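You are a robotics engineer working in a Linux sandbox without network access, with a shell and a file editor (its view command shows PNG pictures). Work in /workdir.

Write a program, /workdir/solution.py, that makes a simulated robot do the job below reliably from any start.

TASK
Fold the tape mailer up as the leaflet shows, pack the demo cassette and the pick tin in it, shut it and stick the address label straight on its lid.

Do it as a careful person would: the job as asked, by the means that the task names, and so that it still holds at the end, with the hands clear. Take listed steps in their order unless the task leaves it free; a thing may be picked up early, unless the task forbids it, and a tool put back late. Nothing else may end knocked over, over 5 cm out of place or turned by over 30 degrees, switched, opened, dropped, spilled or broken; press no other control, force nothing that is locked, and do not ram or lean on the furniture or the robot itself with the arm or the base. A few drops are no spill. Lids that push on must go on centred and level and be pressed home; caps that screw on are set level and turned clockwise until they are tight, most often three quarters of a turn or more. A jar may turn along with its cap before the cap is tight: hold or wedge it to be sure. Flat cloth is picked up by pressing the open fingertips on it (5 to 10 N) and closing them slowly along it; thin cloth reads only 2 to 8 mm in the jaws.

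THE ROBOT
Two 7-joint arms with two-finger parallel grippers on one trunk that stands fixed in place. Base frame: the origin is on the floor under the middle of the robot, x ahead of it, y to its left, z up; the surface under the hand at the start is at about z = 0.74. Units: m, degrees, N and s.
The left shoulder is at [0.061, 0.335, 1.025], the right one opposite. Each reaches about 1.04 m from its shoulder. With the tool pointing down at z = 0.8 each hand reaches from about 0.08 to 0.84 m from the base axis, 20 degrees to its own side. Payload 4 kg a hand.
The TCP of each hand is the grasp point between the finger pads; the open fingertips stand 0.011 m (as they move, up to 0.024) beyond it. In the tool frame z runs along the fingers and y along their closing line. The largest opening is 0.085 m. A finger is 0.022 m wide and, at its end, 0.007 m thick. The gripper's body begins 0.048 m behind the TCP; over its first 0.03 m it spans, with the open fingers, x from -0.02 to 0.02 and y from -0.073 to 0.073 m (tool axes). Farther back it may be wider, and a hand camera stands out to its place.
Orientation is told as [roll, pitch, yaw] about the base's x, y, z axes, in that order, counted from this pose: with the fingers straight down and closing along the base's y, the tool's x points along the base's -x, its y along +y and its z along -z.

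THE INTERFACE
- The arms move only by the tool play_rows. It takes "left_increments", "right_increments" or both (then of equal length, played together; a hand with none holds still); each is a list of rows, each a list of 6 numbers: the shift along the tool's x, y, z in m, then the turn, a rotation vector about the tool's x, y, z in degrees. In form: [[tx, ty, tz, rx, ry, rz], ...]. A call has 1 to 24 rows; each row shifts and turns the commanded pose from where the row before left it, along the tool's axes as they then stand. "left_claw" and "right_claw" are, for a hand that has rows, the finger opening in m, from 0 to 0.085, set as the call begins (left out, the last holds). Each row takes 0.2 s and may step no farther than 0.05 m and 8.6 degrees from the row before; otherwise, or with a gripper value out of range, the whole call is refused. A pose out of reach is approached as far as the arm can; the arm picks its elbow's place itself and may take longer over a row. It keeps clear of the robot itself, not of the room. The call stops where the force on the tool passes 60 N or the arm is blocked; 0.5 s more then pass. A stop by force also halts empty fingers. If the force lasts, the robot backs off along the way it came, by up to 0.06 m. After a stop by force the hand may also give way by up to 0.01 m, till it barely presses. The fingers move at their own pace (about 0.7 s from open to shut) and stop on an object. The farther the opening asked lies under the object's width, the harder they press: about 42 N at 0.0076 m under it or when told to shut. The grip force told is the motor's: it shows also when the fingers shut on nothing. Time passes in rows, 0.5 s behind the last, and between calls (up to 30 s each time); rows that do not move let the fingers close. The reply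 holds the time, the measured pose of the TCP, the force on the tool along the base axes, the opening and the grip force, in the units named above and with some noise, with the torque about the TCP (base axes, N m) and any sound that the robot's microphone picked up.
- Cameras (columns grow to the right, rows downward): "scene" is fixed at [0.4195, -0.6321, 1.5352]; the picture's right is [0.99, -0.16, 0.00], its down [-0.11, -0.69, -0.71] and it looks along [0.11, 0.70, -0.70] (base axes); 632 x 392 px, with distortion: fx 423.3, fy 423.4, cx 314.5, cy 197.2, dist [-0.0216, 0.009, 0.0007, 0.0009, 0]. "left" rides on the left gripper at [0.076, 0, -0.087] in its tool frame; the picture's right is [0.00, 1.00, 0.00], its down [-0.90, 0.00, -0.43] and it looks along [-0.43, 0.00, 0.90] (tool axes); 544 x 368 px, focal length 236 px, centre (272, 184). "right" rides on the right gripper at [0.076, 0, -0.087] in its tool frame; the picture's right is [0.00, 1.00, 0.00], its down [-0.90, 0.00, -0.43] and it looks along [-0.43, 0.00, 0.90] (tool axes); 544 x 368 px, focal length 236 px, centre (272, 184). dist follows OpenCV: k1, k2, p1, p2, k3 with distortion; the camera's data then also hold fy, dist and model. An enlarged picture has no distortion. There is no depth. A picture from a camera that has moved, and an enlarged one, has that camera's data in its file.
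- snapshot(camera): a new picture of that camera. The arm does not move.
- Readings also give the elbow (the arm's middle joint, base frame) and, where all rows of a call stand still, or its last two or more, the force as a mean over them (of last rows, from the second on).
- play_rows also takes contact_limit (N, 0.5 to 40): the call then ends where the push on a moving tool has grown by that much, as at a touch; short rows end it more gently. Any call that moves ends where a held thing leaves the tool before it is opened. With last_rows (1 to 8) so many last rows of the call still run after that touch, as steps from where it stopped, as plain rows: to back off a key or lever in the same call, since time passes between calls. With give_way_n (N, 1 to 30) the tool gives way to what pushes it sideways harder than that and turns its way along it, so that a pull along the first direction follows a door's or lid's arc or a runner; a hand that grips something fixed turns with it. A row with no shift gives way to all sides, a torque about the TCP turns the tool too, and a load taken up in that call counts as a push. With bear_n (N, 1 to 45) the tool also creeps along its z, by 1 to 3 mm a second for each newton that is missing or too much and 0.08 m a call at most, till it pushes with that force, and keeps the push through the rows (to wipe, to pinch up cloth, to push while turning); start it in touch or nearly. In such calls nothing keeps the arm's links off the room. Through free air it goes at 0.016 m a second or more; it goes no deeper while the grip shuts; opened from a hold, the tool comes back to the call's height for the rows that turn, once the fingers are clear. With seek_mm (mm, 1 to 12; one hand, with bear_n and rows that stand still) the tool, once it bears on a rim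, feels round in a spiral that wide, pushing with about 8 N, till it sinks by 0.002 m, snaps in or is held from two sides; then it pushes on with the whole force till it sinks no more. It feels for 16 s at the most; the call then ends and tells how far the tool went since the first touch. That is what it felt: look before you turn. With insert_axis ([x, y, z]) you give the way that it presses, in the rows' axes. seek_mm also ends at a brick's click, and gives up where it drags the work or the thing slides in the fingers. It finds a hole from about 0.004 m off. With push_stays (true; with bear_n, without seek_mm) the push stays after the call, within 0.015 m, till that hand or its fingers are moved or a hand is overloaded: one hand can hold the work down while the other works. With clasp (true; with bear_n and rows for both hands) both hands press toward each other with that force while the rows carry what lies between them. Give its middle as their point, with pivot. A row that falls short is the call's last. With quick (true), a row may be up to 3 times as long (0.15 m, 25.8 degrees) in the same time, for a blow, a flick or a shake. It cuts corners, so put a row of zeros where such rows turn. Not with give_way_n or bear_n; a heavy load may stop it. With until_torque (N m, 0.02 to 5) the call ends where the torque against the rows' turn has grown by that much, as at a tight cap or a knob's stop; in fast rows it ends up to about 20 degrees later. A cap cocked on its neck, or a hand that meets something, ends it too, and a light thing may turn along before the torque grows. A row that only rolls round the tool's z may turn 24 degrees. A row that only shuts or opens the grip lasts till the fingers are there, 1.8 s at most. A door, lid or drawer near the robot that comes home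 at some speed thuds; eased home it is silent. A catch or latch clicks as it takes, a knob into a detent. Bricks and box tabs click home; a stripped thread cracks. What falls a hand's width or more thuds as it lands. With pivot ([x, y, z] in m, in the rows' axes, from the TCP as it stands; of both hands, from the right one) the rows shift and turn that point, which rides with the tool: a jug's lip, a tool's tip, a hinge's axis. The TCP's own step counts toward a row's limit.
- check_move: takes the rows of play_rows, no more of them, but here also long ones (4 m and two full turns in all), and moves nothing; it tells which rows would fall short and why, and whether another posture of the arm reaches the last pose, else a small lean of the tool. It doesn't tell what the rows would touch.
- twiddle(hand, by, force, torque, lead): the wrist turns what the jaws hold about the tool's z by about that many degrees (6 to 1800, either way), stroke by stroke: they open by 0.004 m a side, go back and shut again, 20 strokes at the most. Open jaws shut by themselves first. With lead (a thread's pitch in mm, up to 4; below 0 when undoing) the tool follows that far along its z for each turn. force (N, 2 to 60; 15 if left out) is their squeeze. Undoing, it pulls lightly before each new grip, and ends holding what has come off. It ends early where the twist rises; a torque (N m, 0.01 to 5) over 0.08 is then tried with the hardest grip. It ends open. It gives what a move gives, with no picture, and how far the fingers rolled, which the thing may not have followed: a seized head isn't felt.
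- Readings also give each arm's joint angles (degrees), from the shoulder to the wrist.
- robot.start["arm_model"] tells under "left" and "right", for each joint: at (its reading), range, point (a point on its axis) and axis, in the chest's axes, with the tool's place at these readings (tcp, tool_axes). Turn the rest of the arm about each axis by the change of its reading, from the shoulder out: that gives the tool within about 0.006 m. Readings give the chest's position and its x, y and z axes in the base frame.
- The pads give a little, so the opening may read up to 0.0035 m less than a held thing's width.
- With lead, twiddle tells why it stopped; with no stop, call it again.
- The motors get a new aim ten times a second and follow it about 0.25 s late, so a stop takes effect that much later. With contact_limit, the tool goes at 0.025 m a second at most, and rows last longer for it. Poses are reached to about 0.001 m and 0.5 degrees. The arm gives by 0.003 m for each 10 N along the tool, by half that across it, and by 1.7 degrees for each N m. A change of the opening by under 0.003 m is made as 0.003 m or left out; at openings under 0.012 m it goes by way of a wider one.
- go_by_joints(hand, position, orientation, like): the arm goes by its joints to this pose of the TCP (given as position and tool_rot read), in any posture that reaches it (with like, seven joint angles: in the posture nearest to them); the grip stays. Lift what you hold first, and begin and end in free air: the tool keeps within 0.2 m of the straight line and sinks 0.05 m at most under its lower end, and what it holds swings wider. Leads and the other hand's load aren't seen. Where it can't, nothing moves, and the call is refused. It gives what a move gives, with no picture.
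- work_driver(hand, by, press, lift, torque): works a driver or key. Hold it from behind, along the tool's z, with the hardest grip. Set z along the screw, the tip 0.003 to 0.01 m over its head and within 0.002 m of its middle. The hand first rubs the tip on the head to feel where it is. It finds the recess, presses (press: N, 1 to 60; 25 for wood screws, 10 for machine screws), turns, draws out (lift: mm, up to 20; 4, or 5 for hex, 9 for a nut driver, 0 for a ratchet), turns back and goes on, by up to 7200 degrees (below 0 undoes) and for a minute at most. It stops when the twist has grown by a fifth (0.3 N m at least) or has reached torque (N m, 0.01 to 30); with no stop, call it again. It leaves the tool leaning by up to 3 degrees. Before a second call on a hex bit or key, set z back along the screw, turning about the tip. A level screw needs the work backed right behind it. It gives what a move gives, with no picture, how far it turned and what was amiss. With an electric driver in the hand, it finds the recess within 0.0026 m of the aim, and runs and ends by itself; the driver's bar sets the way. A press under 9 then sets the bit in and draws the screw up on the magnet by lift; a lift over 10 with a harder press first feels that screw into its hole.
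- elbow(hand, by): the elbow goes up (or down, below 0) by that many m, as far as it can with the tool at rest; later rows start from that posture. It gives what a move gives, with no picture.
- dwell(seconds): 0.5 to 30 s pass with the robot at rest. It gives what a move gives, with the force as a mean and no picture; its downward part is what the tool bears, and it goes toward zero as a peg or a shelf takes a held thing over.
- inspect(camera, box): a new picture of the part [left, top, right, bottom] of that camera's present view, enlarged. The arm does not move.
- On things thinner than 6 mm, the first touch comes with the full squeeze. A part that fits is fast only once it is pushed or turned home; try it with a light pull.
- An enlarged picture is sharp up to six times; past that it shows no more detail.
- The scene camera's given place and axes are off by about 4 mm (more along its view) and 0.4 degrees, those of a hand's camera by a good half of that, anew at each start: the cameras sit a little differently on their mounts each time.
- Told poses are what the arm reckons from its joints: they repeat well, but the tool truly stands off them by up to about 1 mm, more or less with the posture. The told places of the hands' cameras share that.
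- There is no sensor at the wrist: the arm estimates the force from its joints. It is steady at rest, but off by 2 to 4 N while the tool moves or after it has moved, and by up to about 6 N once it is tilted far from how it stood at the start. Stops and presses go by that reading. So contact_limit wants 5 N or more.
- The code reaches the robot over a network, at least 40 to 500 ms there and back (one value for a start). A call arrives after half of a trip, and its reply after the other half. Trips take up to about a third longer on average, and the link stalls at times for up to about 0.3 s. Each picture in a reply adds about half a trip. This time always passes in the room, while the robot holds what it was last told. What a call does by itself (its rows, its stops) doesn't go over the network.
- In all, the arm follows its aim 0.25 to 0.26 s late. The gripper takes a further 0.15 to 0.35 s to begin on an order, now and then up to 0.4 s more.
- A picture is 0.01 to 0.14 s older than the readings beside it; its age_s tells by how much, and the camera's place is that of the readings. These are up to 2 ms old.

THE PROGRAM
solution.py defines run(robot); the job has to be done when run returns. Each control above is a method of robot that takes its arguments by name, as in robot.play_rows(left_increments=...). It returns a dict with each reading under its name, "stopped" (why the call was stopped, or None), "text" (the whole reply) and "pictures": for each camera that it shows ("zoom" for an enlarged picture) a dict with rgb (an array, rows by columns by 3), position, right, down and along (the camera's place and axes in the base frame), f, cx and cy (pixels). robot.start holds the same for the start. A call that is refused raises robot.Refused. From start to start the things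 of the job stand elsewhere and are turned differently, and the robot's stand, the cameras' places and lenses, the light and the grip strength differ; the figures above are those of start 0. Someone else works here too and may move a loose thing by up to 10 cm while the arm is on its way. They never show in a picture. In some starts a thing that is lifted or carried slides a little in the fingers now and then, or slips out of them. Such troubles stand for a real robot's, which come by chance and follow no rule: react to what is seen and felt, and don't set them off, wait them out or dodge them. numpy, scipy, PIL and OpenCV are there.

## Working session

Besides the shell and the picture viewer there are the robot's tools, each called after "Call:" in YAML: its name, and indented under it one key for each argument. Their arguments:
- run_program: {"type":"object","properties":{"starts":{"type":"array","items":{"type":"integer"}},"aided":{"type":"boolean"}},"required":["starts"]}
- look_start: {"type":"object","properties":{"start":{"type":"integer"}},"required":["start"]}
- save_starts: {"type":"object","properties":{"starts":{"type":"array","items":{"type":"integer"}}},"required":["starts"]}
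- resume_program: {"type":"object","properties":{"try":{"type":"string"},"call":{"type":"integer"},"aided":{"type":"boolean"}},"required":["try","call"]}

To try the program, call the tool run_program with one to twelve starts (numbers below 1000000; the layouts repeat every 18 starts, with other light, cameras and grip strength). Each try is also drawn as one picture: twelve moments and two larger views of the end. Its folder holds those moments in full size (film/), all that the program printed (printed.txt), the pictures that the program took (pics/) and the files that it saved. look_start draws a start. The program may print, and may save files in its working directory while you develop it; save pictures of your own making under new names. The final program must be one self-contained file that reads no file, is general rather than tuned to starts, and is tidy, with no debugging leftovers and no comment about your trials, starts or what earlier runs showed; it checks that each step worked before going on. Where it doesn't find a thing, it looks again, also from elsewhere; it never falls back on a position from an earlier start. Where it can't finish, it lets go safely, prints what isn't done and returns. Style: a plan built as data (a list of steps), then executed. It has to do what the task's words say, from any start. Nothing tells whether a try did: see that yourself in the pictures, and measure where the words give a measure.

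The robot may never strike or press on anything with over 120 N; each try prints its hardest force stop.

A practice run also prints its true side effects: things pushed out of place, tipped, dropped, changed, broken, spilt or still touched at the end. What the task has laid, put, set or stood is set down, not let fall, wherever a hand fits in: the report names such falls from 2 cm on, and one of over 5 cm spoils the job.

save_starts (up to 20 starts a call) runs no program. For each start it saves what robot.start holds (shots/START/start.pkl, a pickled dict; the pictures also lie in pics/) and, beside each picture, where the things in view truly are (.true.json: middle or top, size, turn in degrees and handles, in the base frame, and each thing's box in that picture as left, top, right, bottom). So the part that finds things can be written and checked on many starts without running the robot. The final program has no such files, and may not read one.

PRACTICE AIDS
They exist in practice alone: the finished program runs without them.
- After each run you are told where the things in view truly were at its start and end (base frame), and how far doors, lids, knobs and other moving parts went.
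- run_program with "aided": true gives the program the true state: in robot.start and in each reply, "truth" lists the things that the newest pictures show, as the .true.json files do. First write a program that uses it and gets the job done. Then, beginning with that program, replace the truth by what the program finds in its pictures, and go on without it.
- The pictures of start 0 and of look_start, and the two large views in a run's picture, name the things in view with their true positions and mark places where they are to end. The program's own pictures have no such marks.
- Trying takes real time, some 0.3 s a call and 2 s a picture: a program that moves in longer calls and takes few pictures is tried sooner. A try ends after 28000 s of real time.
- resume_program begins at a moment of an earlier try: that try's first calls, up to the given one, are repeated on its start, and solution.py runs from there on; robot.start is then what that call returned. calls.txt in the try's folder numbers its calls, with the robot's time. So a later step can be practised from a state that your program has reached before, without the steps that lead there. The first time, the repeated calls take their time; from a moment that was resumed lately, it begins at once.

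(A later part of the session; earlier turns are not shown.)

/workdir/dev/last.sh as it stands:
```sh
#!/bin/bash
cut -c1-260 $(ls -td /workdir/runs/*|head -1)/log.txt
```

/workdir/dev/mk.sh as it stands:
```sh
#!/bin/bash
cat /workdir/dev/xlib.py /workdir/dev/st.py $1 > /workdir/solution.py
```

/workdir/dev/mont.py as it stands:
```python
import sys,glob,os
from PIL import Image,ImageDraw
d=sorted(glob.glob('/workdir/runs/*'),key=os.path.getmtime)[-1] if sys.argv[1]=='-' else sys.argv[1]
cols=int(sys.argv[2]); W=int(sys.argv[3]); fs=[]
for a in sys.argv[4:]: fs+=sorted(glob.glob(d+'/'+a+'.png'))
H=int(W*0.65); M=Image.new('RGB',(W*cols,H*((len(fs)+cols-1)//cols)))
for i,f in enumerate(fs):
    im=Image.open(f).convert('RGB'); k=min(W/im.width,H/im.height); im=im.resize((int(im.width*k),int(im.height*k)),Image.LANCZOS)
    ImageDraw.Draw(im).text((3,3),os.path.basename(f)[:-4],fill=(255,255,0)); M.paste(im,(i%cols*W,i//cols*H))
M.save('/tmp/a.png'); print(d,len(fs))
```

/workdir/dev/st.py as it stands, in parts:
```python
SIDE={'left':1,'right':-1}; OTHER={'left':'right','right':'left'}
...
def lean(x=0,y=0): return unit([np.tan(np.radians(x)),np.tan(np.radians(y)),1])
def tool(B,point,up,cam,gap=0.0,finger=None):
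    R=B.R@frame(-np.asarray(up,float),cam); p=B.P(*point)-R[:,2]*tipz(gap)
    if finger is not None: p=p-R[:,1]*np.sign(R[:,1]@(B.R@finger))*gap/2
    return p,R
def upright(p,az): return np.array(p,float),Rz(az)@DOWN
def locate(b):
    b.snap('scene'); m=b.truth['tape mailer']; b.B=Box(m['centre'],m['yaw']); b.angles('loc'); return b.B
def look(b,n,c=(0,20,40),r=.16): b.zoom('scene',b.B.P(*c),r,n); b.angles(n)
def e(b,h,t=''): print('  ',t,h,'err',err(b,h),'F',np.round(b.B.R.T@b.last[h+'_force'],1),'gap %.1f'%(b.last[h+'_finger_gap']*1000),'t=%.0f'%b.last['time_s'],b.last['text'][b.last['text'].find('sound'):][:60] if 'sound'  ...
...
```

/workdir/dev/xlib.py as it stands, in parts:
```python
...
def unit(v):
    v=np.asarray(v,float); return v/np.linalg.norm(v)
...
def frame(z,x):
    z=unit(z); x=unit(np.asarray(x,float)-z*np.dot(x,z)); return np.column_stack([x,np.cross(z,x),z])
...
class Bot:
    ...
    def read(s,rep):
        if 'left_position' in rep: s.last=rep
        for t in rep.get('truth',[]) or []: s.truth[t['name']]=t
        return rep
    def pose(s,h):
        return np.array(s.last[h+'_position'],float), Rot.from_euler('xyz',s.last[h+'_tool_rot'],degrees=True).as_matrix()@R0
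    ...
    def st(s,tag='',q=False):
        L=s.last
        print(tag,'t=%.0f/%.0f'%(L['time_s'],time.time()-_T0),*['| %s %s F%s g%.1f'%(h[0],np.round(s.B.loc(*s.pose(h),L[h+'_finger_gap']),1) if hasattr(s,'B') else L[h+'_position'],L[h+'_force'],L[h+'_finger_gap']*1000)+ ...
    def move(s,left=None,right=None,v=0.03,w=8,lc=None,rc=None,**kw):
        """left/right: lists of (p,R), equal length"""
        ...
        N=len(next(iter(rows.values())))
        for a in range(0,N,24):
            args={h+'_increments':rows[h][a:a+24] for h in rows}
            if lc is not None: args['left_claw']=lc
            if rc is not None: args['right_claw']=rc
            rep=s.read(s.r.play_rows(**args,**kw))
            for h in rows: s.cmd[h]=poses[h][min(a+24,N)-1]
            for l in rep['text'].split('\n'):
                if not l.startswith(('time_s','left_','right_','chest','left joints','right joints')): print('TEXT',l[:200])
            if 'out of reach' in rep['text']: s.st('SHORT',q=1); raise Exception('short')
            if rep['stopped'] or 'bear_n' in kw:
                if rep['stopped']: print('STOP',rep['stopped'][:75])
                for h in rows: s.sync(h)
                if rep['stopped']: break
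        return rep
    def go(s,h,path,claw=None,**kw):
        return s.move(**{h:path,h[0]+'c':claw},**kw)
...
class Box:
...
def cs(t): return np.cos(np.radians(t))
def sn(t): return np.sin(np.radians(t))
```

```bash
cd /workdir/dev; ./last.sh
```

```text
loc {} [0.494, 0.085, 0.741] 153.0
   closed vertical right err [-0.1 -1.3 11.8] F [ 1.4  8.1 19.4] gap 0.0 t=12 
   moved right err [ -0.2 -10.1  11.8] F [ 1.2 -5.1 14.7] gap 0.0 t=14 
     torque [0.06, -0.23, 0.0]
loc {} [0.487, 0.071, 0.742] 153.0
   => shift [-0.1 15.7  0. ] turn -0.0
   closed tilt x right err [-0.5 -1.   9.7] F [ 1.4  6.8 16.9] gap 0.0 t=19 
   moved right err [-2.9 -0.2  9.7] F [-3.1  7.8 15.1] gap 0.0 t=20 
     torque [0.08, 0.07, 0.0]
loc {} [0.497, 0.09, 0.742] 153.0
   => shift [ -0.3 -21.5   0. ] turn -0.0
   open vertical right err [-1.4 -3.4 14.1] F [ 1.   5.7 21.2] gap 86.0 t=25 
   moved right err [-1.2 -9.8 12. ] F [-0.6 -7.  15.4] gap 88.1 t=27 
     torque [0.04, 0.31, -0.24]
TEXT stopped in row 1 (right hand): the held thing left the tool; the commanded pose is now the measured one
STOP stopped in row 1 (right hand): the held thing left the tool; the commanded 
loc {} [0.486, 0.068, 0.742] 154.0
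   => shift [-0.2 24.6  0. ] turn 1.0
   open vertical turn right err [-0.3 -1.  14.3] F [ 1.2  7.3 21.9] gap 85.5 t=31 
   moved right err [-2.3 -4.9 12.1] F [-1.5  0.7 16.8] gap 88.1 t=34 
     torque [0.07, -0.16, 0.4]
TEXT stopped in row 1 (right hand): the held thing left the tool; the commanded pose is now the measured one
STOP stopped in row 1 (right hand): the held thing left the tool; the commanded 
loc {} [0.485, 0.068, 0.741] 153.0
   => shift [0.9 0.4 0. ] turn -1.0
   open tilt y right err [-1. -0. 15.] F [ 1.6  9.4 24.3] gap 85.5 t=38 
TEXT stops so far: 1, the hardest at 60 N
TEXT stopped in row 2 (right hand): the force on the tool passed its limit at 60 N (the readings are from after the stop); the commanded pose is now the measured one
STOP stopped in row 2 (right hand): the force on the tool passed its limit at 60
   moved right err [0. 0. 0.] F [ 0.4  0.1 -0.8] gap 85.5 t=39 
     torque [-0.06, -0.33, -0.03]
TEXT stops so far: 1, the hardest at 60 N
loc {} [0.486, 0.069, 0.742] 153.0
   => shift [-0.4 -1.3  0. ] turn -0.0
TEXT stops so far: 1, the hardest at 60 N
TEXT stops so far: 1, the hardest at 60 N
   open tilt y turn right err [-1.  -0.5 14.9] F [ 1.5  8.6 26. ] gap 85.5 t=42 
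TEXT stops so far: 1, the hardest at 60 N
   moved right err [-5.8 -7.2 13.7] F [-5.  -1.5 18.7] gap 87.6 t=46 
     torque [-0.21, -0.42, 0.54]
TEXT stops so far: 1, the hardest at 60 N
TEXT stopped in row 1 (right hand): the held thing left the tool; the commanded pose is now the measured one
STOP stopped in row 1 (right hand): the held thing left the tool; the commanded 
loc {} [0.482, 0.067, 0.742] 152.0
   => shift [2.7 3.6 0. ] turn -1.0
TEXT right hand out of reach, approached as far as the arm can: row 5 (row 5: joint 4 at its end (1 is at the shoulder); short by 0.017 m and 3.0 degrees)
TEXT stops so far: 1, the hardest at 60 N
SHORT t=50/92 | l [ 151.9 -217.4  248. ] F[0.9, -1.0, 0.0] g85.3 q[-13, 15, -17, 99, 5, 67, -5] | r [-136.9 -119.6   23.2] F[0.0, -1.2, -0.9] g0.0 q[36, 83, 0, 2, -1, 92, 24]
```

```bash
cd /workdir/dev
python3 - <<'E'
s=open('xlib.py').read()
s=s.replace("('time_s','left_','right_','chest',","('stops so far','time_s','left_','right_','chest',")
open('xlib.py','w').write(s)
E
cat >> st.py <<'E'
Z=np.array([0,0,1.])
SH={'left':np.array([.061,.335,1.025]),'right':np.array([.061,-.335,1.025])}
def v3(a): return np.array([*a,0.][:3],float)
def tilted(u,t): return unit(v3(u))*sn(t)+Z*cs(t)
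def touch(B,point,n,up,cam):
    R=frame(-np.asarray(up,float),cam); n=np.asarray(n,float)
    return tool(B,v3(point)+n*(11*abs(n@R[:,0])+6.5*abs(n@R[:,1])),up,cam)
def holder(B,h,xy,up,cam,depth=13):
    """poses: high, just above, pressed"""
    P=lambda z: touch(B,(*xy,z),Z,up,cam)
    p,R=P(2.5-depth); d=SH[h]-p; d[2]=0
    return P(90),P(10),(p+unit(d)*.00045*depth,R)
class Flap:
    def __init__(s,B,hinge,u,L,cam): s.B,s.H,s.u,s.L,s.cam=B,v3(hinge),v3(u),L,cam
    def jaw(s,a,z,t,g): return tool(s.B,s.H+s.u*a+Z*z,tilted(s.u,t),s.cam,g,s.u)
    def tip(s,a,z,t): return tool(s.B,s.H+s.u*a+Z*z,tilted(s.u,t),s.cam)
    def across(s,b,h): return (s.B.R.T@(b.pose(h)[0]-b.cmd[h][0]))@s.u*1000
def lift(b,h,F,hold,upto=70,g=.04,t=8):
    o=OTHER[h]; L=F.L
    b.move(**{h:[F.jaw(L+7,70,t,g),F.jaw(L+7,9,t,g)],o:list(hold[:2]),h[0]+'c':g,o[0]+'c':0},v=.045); 
    b.move(**{h:F.jaw(L+7,-.7,t,g),o:hold[2]},v=.006); e(b,o,'hold'); e(b,h,'down')
    b.go(h,F.jaw(L-5,-.7,t,g),v=.003); e(b,h,'in')
    d=F.across(b,h); shift=float(np.clip(d-3.7,-3,3))
    path=[]
    for a in [2,4,7,10,14,18,24,30]+list(range(40,upto+1,10)):
        i=np.interp(a,[0,30,60],[5,4,1]); dz=np.interp(a,[30,90],[3,15])
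        path.append(F.jaw(shift+L*cs(a)-i-(dz-3)*sn(t),2.3+L*sn(a)-dz,t,g))
    b.go(h,path); e(b,h,'lifted')
def overfold(b,h,F,upto,t=15,g=.04,rest=30):
    L=F.L; r=L-13
    b.go(h,[F.jaw(L+14,L*sn(rest)+6,8,g),F.jaw(L+14,L*sn(rest)+32,8,g)],v=.03)
    b.go(h,[F.tip(L+22,L*sn(rest)+32,t),F.tip(L+22,L*sn(rest)+32,t),F.tip(L+22,L*sn(rest)+25,t),F.tip(L+20,13,t)],claw=0,v=.02)
    def A(a): return touch(F.B,F.H+F.u*r*cs(a)+Z*(1.2+r*sn(a)),F.u*sn(a)-Z*cs(a),tilted(F.u,t),F.cam) if a>=90 else F.tip(r*cs(a)+10,r*sn(a),t)
    angles=[*range(35,upto,12),upto]
    b.go(h,[A(a) for a in angles]); e(b,h,'over')
    return [A(a) for a in angles[::-2] if a>70]+[F.tip(28,r+4,t),F.tip(28,L+20,t)]
E
cat > e14.py <<'E'
def run(robot):
    b=Bot(robot); B=locate(b); h='left'; o='right'; s=SIDE[h]
    side=B.R.T@[0,-s,0]
    F=Flap(B,(s*0+24,-49),(0,-1),55.5,[-s,0,0])
    d=unit(np.array([0,1,0])+1.5*side); hold=holder(B,o,(20,32),tilted(d,35),[0,1,0] if 0 else np.cross(Z,d)*s)
    lift(b,h,F,hold); look(b,'a',(0,-40,20),.12)
    back=overfold(b,h,F,145); look(b,'b',(0,-40,20),.12)
    b.go(h,back); look(b,'c',(0,-40,20),.12)
    B=locate(b)
    def G(B,z): return tool(B,(24,-49-5,z),Z,[-s,0,0],.0)
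    def G2(B,z): return tool(B,(24,-49,z),Z,[-s,0,0],.0)
    b.go(h,[G(B,75),G(B,75),G(B,75),G(B,24)],claw=.045,v=.02)
    b.go(h,[G2(B,24)]*3,claw=0); e(b,h,'pinch')
    b.go(o,[hold[1],hold[0],upright([.45,-.3,.95],0)],v=.045)
    m=b.truth['tape mailer']; p0=np.array([*m['centre'][:2],m['yaw']]); p1=np.array([.53,.04,90])
    b.go(h,[G2(Box(q[:2],q[2]),24.5) for q in np.linspace(p0,p1,9)[1:]],w=8,v=.02); e(b,h,'carried'); b.st(q=1)
    b.go(h,[G2(Box(p1[:2],90),24)]*3,claw=.04); b.go(h,G2(Box(p1[:2],90),100)); B=locate(b); look(b,'d',r=.25)
E
./mk.sh e14.py
```

```text
(no output)
```

Call:
resume_program:
  try: "runs/017_start9"
  call: 3
  aided: true

```text
start 9: the program ran to its end; ended at 43 s after 22 calls; force stops 0; side effects: none; picture: runs/019_start9/film.png
truly, at the start (base frame, m): tape mailer middle [0.494, 0.085, 0.741], turned 153.0 degrees; demo cassette middle [0.575, 0.369, 0.786], turned 9.0 degrees; tape mailer inside top [0.492, 0.082, 0.743], turned 153.0 degrees; pick tin middle [0.587, 0.3, 0.76], turned 9.0 degrees; address label middle [0.46, -0.27, 0.816], turned -75.0 degrees; order board middle [0.58, 0.339, 0.751], turned 9.0 degrees; tape mailer right front ear middle [0.438, 0.198, 0.741], turned to -0.0 degrees (shut 90.0, open 0.0); tape mailer front wall middle [0.529, 0.153, 0.741], turned to 0.0 degrees (shut 90.0, open 0.0); tape mailer lid middle [0.426, -0.05, 0.741], turned to -0.0 degrees (shut 90.0, open 0.0); tape mailer left lid wing middle [0.507, -0.091, 0.741], turned to 0.0 degrees (shut 90.0, open 0.0); tape mailer tuck flap middle [0.393, -0.113, 0.741], turned to -0.0 degrees (shut 90.0, open 0.0); tape mailer left front ear middle [0.618, 0.107, 0.741], turned to -0.0 degrees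 (shut 90.0, open 0.0); label feeder middle [0.513, -0.256, 0.777], turned -75.0 degrees; tape mailer back wall middle [0.46, 0.017, 0.741], turned to -0.0 degrees (shut 90.0, open 0.0); tape mailer right outer wall middle [0.395, 0.136, 0.741], turned to -0.0 degrees (shut 90.0, open 0.0); tape mailer left back ear middle [0.55, -0.027, 0.741], turned to 0.0 degrees (shut 90.0, open 0.0)
truly, at the end (base frame, m): tape mailer middle [0.529, 0.039, 0.742], turned 90.0 degrees; demo cassette middle [0.575, 0.369, 0.786], turned 9.0 degrees; tape mailer inside top [0.525, 0.039, 0.743], turned 90.0 degrees; pick tin middle [0.587, 0.3, 0.76], turned 9.0 degrees; address label middle [0.46, -0.27, 0.816], turned -75.0 degrees; tape mailer front wall middle [0.585, 0.039, 0.768], turned to 73.8 degrees (shut 90.0, open 0.0); tape mailer right front ear middle [0.585, 0.14, 0.767], turned to -0.6 degrees (shut 90.0, open 0.0); tape mailer right outer wall middle [0.529, 0.15, 0.742], turned to 0.2 degrees (shut 90.0, open 0.0); tape mailer left front ear middle [0.585, -0.062, 0.767], turned to -0.6 degrees (shut 90.0, open 0.0); tape mailer right wall top middle [0.529, 0.18, 0.742], turned to -0.0 degrees (shut 90.0, open 0.0); tape mailer back wall middle [0.452, 0.038, 0.741], turned to 0.2 degrees (shut 90.0, open 0.0); tape mailer left outer wall middle [0.529, -0.072, 0.742], turned to 0.3 degrees (shut 90.0, open 0.0); label feeder middle [0.513, -0.256, 0.777], turned -75.0 degrees; tape mailer right back ear middle [0.454, 0.14, 0.742], turned to 0.1 degrees (shut 90.0, open 0.0); tape mailer right inner wall middle [0.529, 0.21, 0.742], turned to -0.0 degrees (shut 90.0, open 0.0); tape mailer left wall top middle [0.529, -0.103, 0.742], turned to -0.0 degrees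 (shut 90.0, open 0.0)
truly, parts that move: tape mailer right front ear turns from 90 (shut) to 0 (open) degrees: -0 at the start, -10.4 to -0 on the way, -0.6 at the end; tape mailer front wall turns from 90 (shut) to 0 (open) degrees: 0 at the start, 0 to 140.1 on the way, 73.8 at the end; tape mailer lid turns from 90 (shut) to 0 (open) degrees: -0 at the start, -0 to -0 on the way, -0 at the end; tape mailer left lid wing turns from 90 (shut) to 0 (open) degrees: 0 at the start, 0 to 0 on the way, 0 at the end; tape mailer tuck flap turns from 90 (shut) to 0 (open) degrees: -0 at the start, -0 to -0 on the way, -0 at the end; tape mailer left front ear turns from 90 (shut) to 0 (open) degrees: -0 at the start, -10.4 to -0 on the way, -0.6 at the end; tape mailer back wall turns from 90 (shut) to 0 (open) degrees: -0 at the start, -0 to 0.4 on the way, 0.2 at the end; tape mailer right outer wall turns from 90 (shut) to 0 (open) degrees: -0 at the start, -0 to 0.8 on the way, 0.2 at the end
```

```bash
cd /workdir/dev; ./last.sh; python3 mont.py - 2 600 '[a-e]'
```

```text
loc {} [0.494, 0.085, 0.741] 153.0
   hold right err [-1.1 -3.8 10.6] F [-0.6  1.6 18.9] gap 0.0 t=13 
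   down left err [0.5 1.8 1.9] F [0.9 1.  3.2] gap 40.5 t=13 
   in left err [ 0.1 -3.3  1.7] F [ 0.2 -7.2  1.2] gap 41.6 t=14 
   lifted left err [ 0.1 -5.7  6.1] F [  2.4 -10.1   9.9] gap 42.4 t=17 
a {'front wall': 63.8} [0.494, 0.085, 0.741] 153.0
   over left err [ 0.6 -1.8  3.8] F [ 2.3 -5.2  5.6] gap 0.0 t=24 
b {'right front ear': -10.4, 'front wall': 140.1, 'left front ear': -10.4} [0.494, 0.085, 0.741] 153.0
c {'front wall': 73.7} [0.494, 0.085, 0.741] 153.0
loc {'front wall': 73.7} [0.494, 0.085, 0.741] 153.0
   pinch left err [0.6 0.3 1. ] F [-0.  -2.4  0.8] gap 3.2 t=32 
   carried left err [1.  1.3 0.7] F [ 0.8  0.8 -0.6] gap 2.8 t=38 
 t=38/80 | l [-84.1 -18.4  25.3] F[-1.1, -0.3, -0.6] g2.8 q[11, 57, -33, 74, 32, 59, 42] | r [-135.4  361.7  186.1] F[0.5, -0.6, 0.1] g0.0 q[16, 17, 15, 105, -5, 58, 1]
loc {'front wall': 73.8} [0.529, 0.039, 0.742] 90.0
d {'front wall': 73.8} [0.529, 0.039, 0.742] 90.0
/workdir/runs/019_start9 4
```

View /tmp/a.png

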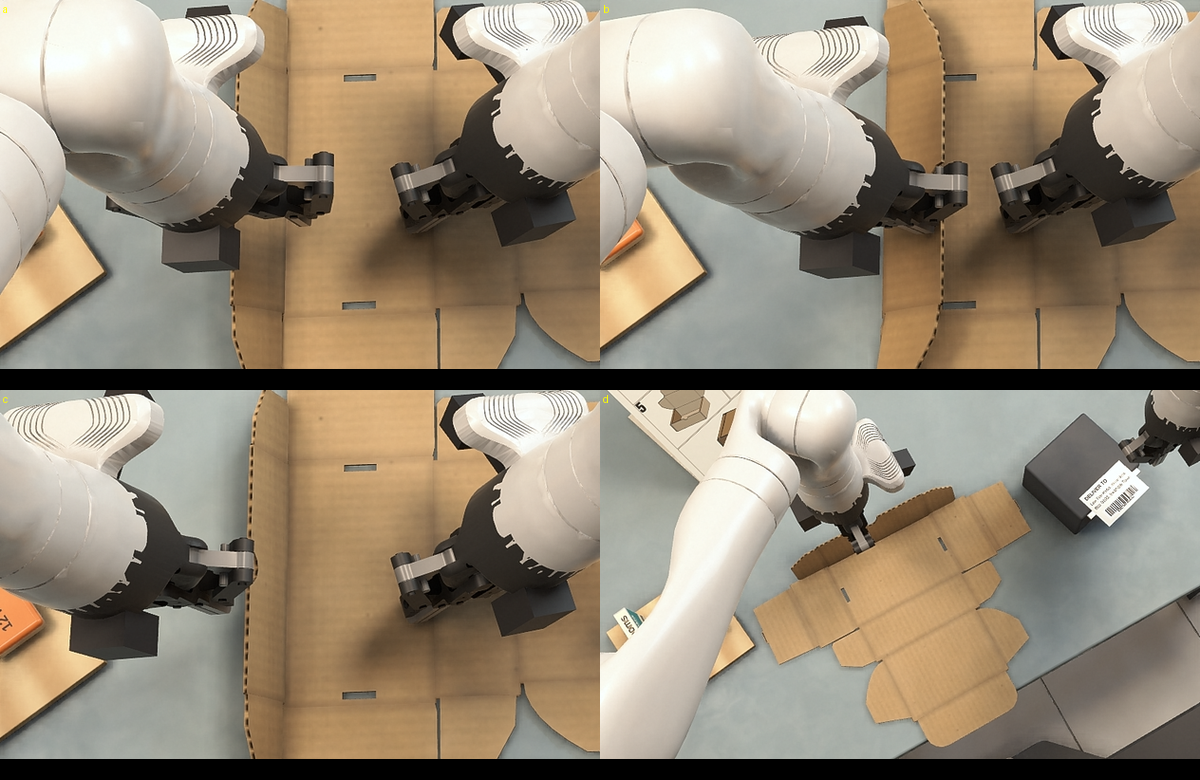

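```bash
cd /workdir/dev
python3 - <<'E'
s=open('st.py').read()
s=s.replace("i=np.interp(a,[0,30,60],[5,4,1]); dz=np.interp(a,[30,90],[3,15])","i=np.interp(a,[0,30,60],[5,4,1.5]); dz=np.interp(a,[30,90],[3,5])")
s=s.replace("""    b.move(**{h:[F.jaw(L+7,70,t,g),F.jaw(L+7,9,t,g)],o:list(hold[:2]),h[0]+'c':g,o[0]+'c':0},v=.045); 
""","""    b.move(**{h:[F.jaw(L+7,90,t,g),F.jaw(L+7,9,t,g)],o:list(hold[:2]),h[0]+'c':g,o[0]+'c':0},v=.045); 
""")
open('st.py','w').write(s)
E
cat >> st.py <<'E'
def unhold(b,h,hold,path=()):
    path=list(path); n=max(2,len(path))
    b.move(**{h:[hold[1]]+[hold[0]]*(n-1),**({OTHER[h]:path} if path else {})},v=.045)
def away(B,h,y=0): return tool(B,(SIDE[h]*170,y,170),lean(SIDE[h]*20,0),[0,-1,0])
E
cat > e15.py <<'E'
def run(robot):
    b=Bot(robot); B=locate(b)
    h,o='right','left'
    b.go(o,away(B,o,50),v=.045)
    F=Flap(B,(-12,199),(0,1),48.6,[-1,0,0]); hold=holder(B,o,(0,125),tilted((.8,-.6),35),[-.6,-.8,0])
    lift(b,h,F,hold); look(b,'a',(0,170,20),.12); b.st(q=1)
    back=overfold(b,h,F,178); look(b,'b',(0,170,20),.12)
    b.go(h,back); unhold(b,o,hold); look(b,'c',(0,170,20),.12)
    for h in ('right','left'):
        o=OTHER[h]; s=SIDE[h]
        F=Flap(B,(s*72.5,161.5),(s,0),45.5,[0,-1,0]); hold=holder(B,o,(-s*8,161),tilted((-s,0),25),[0,-1,0])
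        lift(b,h,F,hold); look(b,'d'+h,(0,170,20),.12)
        back=overfold(b,h,F,178); look(b,'e'+h,(0,170,20),.12)
        b.go(h,back); unhold(b,o,hold); look(b,'f'+h,(0,170,20),.12)
E
./mk.sh e15.py
```

```text
(no output)
```

Call:
resume_program:
  try: "runs/019_start9"
  call: 22
  aided: true

```text
start 9: the program ran to its end; ended at 108 s after 39 calls; force stops 0; side effects: none; picture: runs/020_start9/film.png
truly, at the start (base frame, m): tape mailer middle [0.494, 0.085, 0.741], turned 153.0 degrees; demo cassette middle [0.575, 0.369, 0.786], turned 9.0 degrees; tape mailer inside top [0.492, 0.082, 0.743], turned 153.0 degrees; pick tin middle [0.587, 0.3, 0.76], turned 9.0 degrees; address label middle [0.46, -0.27, 0.816], turned -75.0 degrees; order board middle [0.58, 0.339, 0.751], turned 9.0 degrees; tape mailer right front ear middle [0.438, 0.198, 0.741], turned to -0.0 degrees (shut 90.0, open 0.0); tape mailer front wall middle [0.529, 0.153, 0.741], turned to 0.0 degrees (shut 90.0, open 0.0); tape mailer lid middle [0.426, -0.05, 0.741], turned to -0.0 degrees (shut 90.0, open 0.0); tape mailer left lid wing middle [0.507, -0.091, 0.741], turned to 0.0 degrees (shut 90.0, open 0.0); tape mailer tuck flap middle [0.393, -0.113, 0.741], turned to -0.0 degrees (shut 90.0, open 0.0); tape mailer left front ear middle [0.618, 0.107, 0.741], turned to -0.0 degrees (shut 90.0, open 0.0); label feeder middle [0.513, -0.256, 0.777], turned -75.0 degrees; tape mailer back wall middle [0.46, 0.017, 0.741], turned to -0.0 degrees (shut 90.0, open 0.0); tape mailer right outer wall middle [0.395, 0.136, 0.741], turned to -0.0 degrees (shut 90.0, open 0.0); tape mailer left back ear middle [0.55, -0.027, 0.741], turned to 0.0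 degrees (shut 90.0, open 0.0)
truly, at the end (base frame, m): tape mailer middle [0.514, 0.055, 0.742], turned 97.0 degrees; demo cassette middle [0.576, 0.37, 0.786], turned 9.0 degrees; tape mailer inside top [0.51, 0.054, 0.743], turned 97.0 degrees; pick tin middle [0.586, 0.3, 0.76], turned 9.0 degrees; address label middle [0.46, -0.27, 0.816], turned -75.0 degrees; tape mailer right lid wing middle [0.355, 0.108, 0.761], turned to 91.7 degrees (shut 90.0, open 0.0); tape mailer right back ear middle [0.427, 0.146, 0.742], turned to 0.4 degrees (shut 90.0, open 0.0); tape mailer left lid wing middle [0.373, -0.041, 0.76], turned to 70.6 degrees (shut 90.0, open 0.0); tape mailer lid middle [0.363, 0.037, 0.742], turned to 0.1 degrees (shut 90.0, open 0.0); tape mailer back wall middle [0.438, 0.046, 0.742], turned to -0.2 degrees (shut 90.0, open 0.0); tape mailer tuck flap middle [0.293, 0.028, 0.742], turned to 0.5 degrees (shut 90.0, open 0.0); tape mailer left back ear middle [0.451, -0.054, 0.742], turned to 1.4 degrees (shut 90.0, open 0.0); tape mailer right outer wall middle [0.501, 0.165, 0.742], turned to 0.4 degrees (shut 90.0, open 0.0); tape mailer right wall top middle [0.497, 0.196, 0.742], turned to -0.2 degrees (shut 90.0, open 0.0); tape mailer right inner wall middle [0.493, 0.226, 0.742], turned to 0.0 degrees (shut 90.0, open 0.0); tape mailer right front ear middle [0.558, 0.162, 0.766], turned to -0.5 degrees (shut 90.0, open 0.0)
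truly, parts that move: tape mailer right front ear turns from 90 (shut) to 0 (open) degrees: -0 at the start, -10.4 to -0 on the way, -0.5 at the end; tape mailer front wall turns from 90 (shut) to 0 (open) degrees: 0 at the start, 0 to 140.1 on the way, 73.7 at the end; tape mailer lid turns from 90 (shut) to 0 (open) degrees: -0 at the start, -0 to 1.4 on the way, 0.1 at the end; tape mailer left lid wing turns from 90 (shut) to 0 (open) degrees: 0 at the start, 0 to 169.5 on the way, 70.6 at the end; tape mailer tuck flap turns from 90 (shut) to 0 (open) degrees: -0 at the start, -6.1 to 0.5 on the way, 0.5 at the end; tape mailer left front ear turns from 90 (shut) to 0 (open) degrees: -0 at the start, -10.4 to -0 on the way, -0.6 at the end; tape mailer back wall turns from 90 (shut) to 0 (open) degrees: -0 at the start, -0.2 to 0.4 on the way, -0.2 at the end; tape mailer right outer wall turns from 90 (shut) to 0 (open) degrees: -0 at the start, -0 to 0.8 on the way, 0.4 at the end
```

```bash
cd /workdir/dev; ./last.sh; python3 mont.py - 3 500 '[a-c]' '?right' '?left'
```

```text
loc {'front wall': 73.8} [0.529, 0.039, 0.742] 90.0
   hold left err [-2.2 -1.4 10.8] F [ 1.1 -0.1 25.5] gap 0.0 t=50 
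   down right err [ 0.1 -0.1  3.2] F [-2.2  0.6  6. ] gap 40.5 t=50 
   in right err [0.9 3.3 3.3] F [0.2 5.9 7.8] gap 41.6 t=51 
   lifted right err [-0.1 -1.4 -0.1] F [-0.2 -0.9  0.3] gap 40.0 t=54 
a {'front wall': 73.7} [0.515, 0.054, 0.742] 97.0
 t=54/126 | l [  1.2 127.9   4.1] F[0.1, 1.1, 25.6] g0.0 q[-7, 58, -38, 100, -3, 40, 21] | r [-12.1 192.2  46.3] F[0.9, -0.2, 0.3] g40.0 q[85, 40, 42, 110, -34, 37, -115]
   over right err [-0.5 -1.8  0.1] F [-0.9 -1.4  0.1] gap 0.0 t=62 
b {'front wall': 73.7} [0.515, 0.054, 0.742] 97.0
c {'front wall': 73.7} [0.515, 0.054, 0.742] 97.0
   hold left err [-2.7 -2.1 10.5] F [-1.4 -0.  27.7] gap 0.0 t=72 
   down right err [ 0.2 -1.4  2.2] F [-1.4 -0.2  4.4] gap 40.0 t=72 
   in right err [-8.4 -1.6  1.4] F [-15.2  -1.7   5.5] gap 42.8 t=74 
   lifted right err [-3.1  1.9  3. ] F [-7.9  5.4  7.9] gap 41.2 t=77 
dright {'front wall': 73.7, 'left lid wing': 69.2} [0.515, 0.054, 0.742] 97.0
   over right err [-0.8 -3.5  5.9] F [-9.5  1.  11.1] gap 0.0 t=84 
eright {'front wall': 73.7, 'left lid wing': 169.5} [0.515, 0.055, 0.742] 97.0
fright {'front wall': 73.7, 'left lid wing': 90.1} [0.515, 0.055, 0.742] 97.0
   hold right err [ 3.  -5.1 14.9] F [ 0.1  0.7 27.8] gap 0.0 t=92 
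   down left err [0.5 0.2 1.8] F [ 0.3 -0.5  6.2] gap 40.5 t=92 
   in left err [2.  0.4 1.4] F [ 4.  -0.5  7. ] gap 41.2 t=93 
   lifted left err [ 2.1 -2.   1. ] F [ 4.2 -4.5  4.2] gap 41.2 t=96 
dleft {'front wall': 73.7, 'left back ear': 1.5, 'right lid wing': 65.2, 'left lid wing': 89.2} [0.514, 0.055, 0.742] 97.0
   over left err [ 0.9 -0.6  2.9] F [ 6.1 -1.7  7.7] gap 0.0 t=103 
eleft {'front wall': 73.7, 'left back ear': 1.5, 'right lid wing': 172.0, 'left lid wing': 70.5} [0.514, 0.055, 0.742] 97.0
fleft {'front wall': 73.7, 'right lid wing': 91.7, 'left lid wing': 70.6} [0.514, 0.055, 0.742] 97.0
/workdir/runs/020_start9 9
```

View /tmp/a.png

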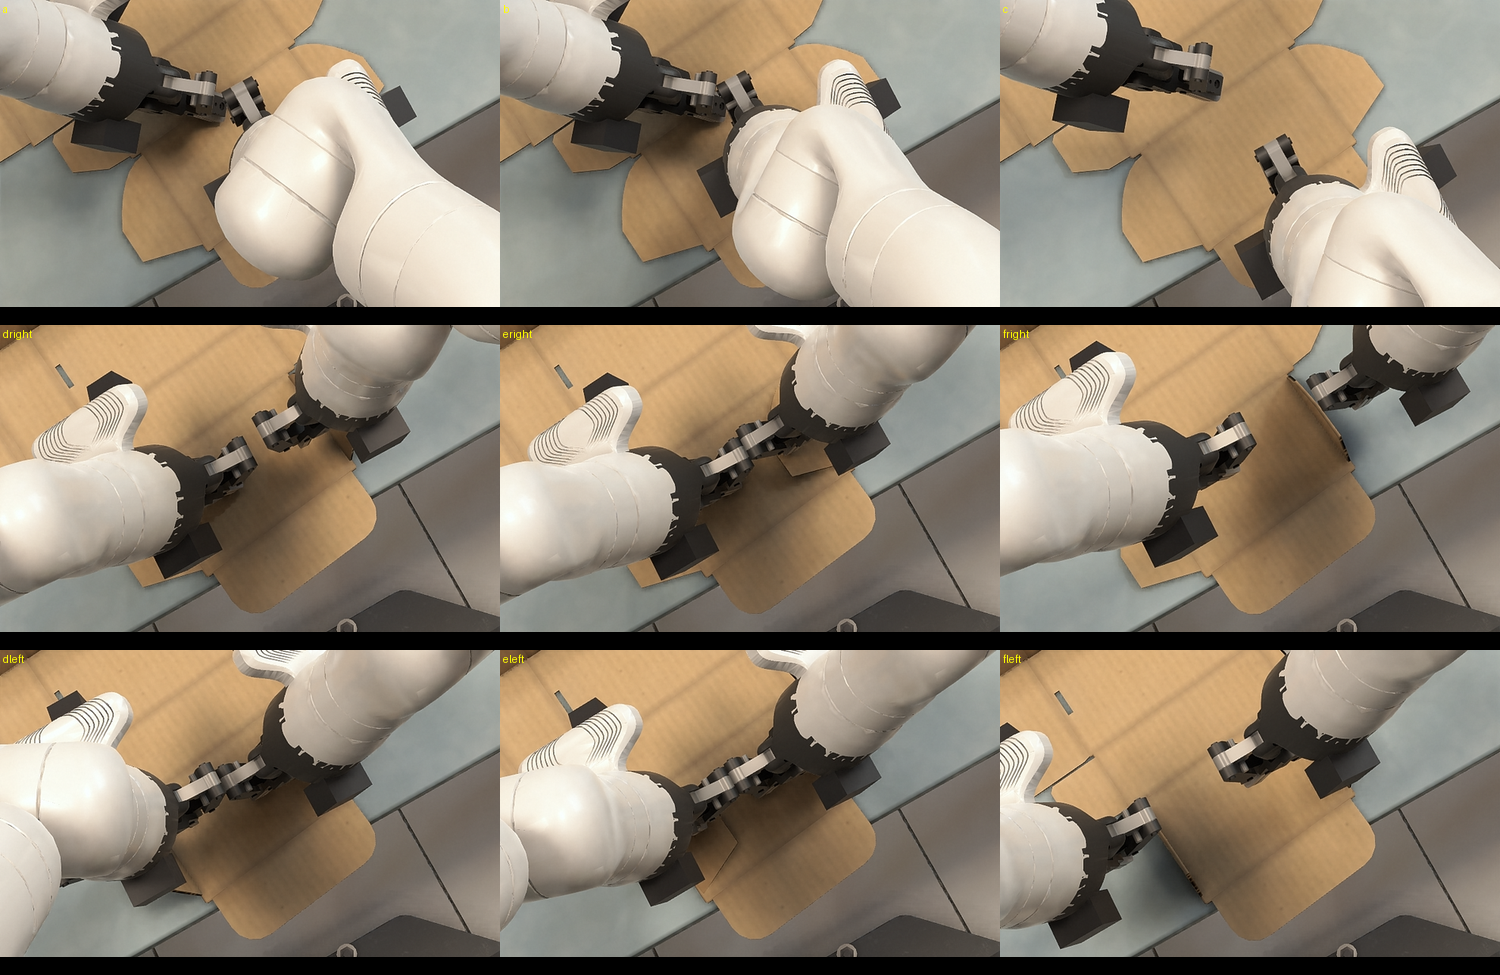

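```bash
cd /workdir/runs/020_start9; ls film; sed -n 20,40p calls.txt
```

```text
00_0s.png
01_11s.png
02_17s.png
03_30s.png
04_41s.png
05_41s.png
06_48s.png
07_62s.png
08_77s.png
09_90s.png
10_96s.png
11_108s.png
20 34.8 s play_rows
21 37.9 s play_rows
22 40.6 s play_rows
23 40.8 s snapshot
24 41.2 s snapshot
25 44.6 s play_rows
26 48.3 s play_rows
27 49.8 s play_rows
28 51.3 s play_rows
29 54.5 s play_rows
30 54.7 s inspect
31 56.4 s play_rows
32 58.8 s play_rows
33 62.3 s play_rows
34 62.6 s inspect
35 65.1 s play_rows
36 66.4 s play_rows
37 66.6 s inspect
38 70.4 s play_rows
39 72.0 s play_rows
40 73.5 s play_rows
```

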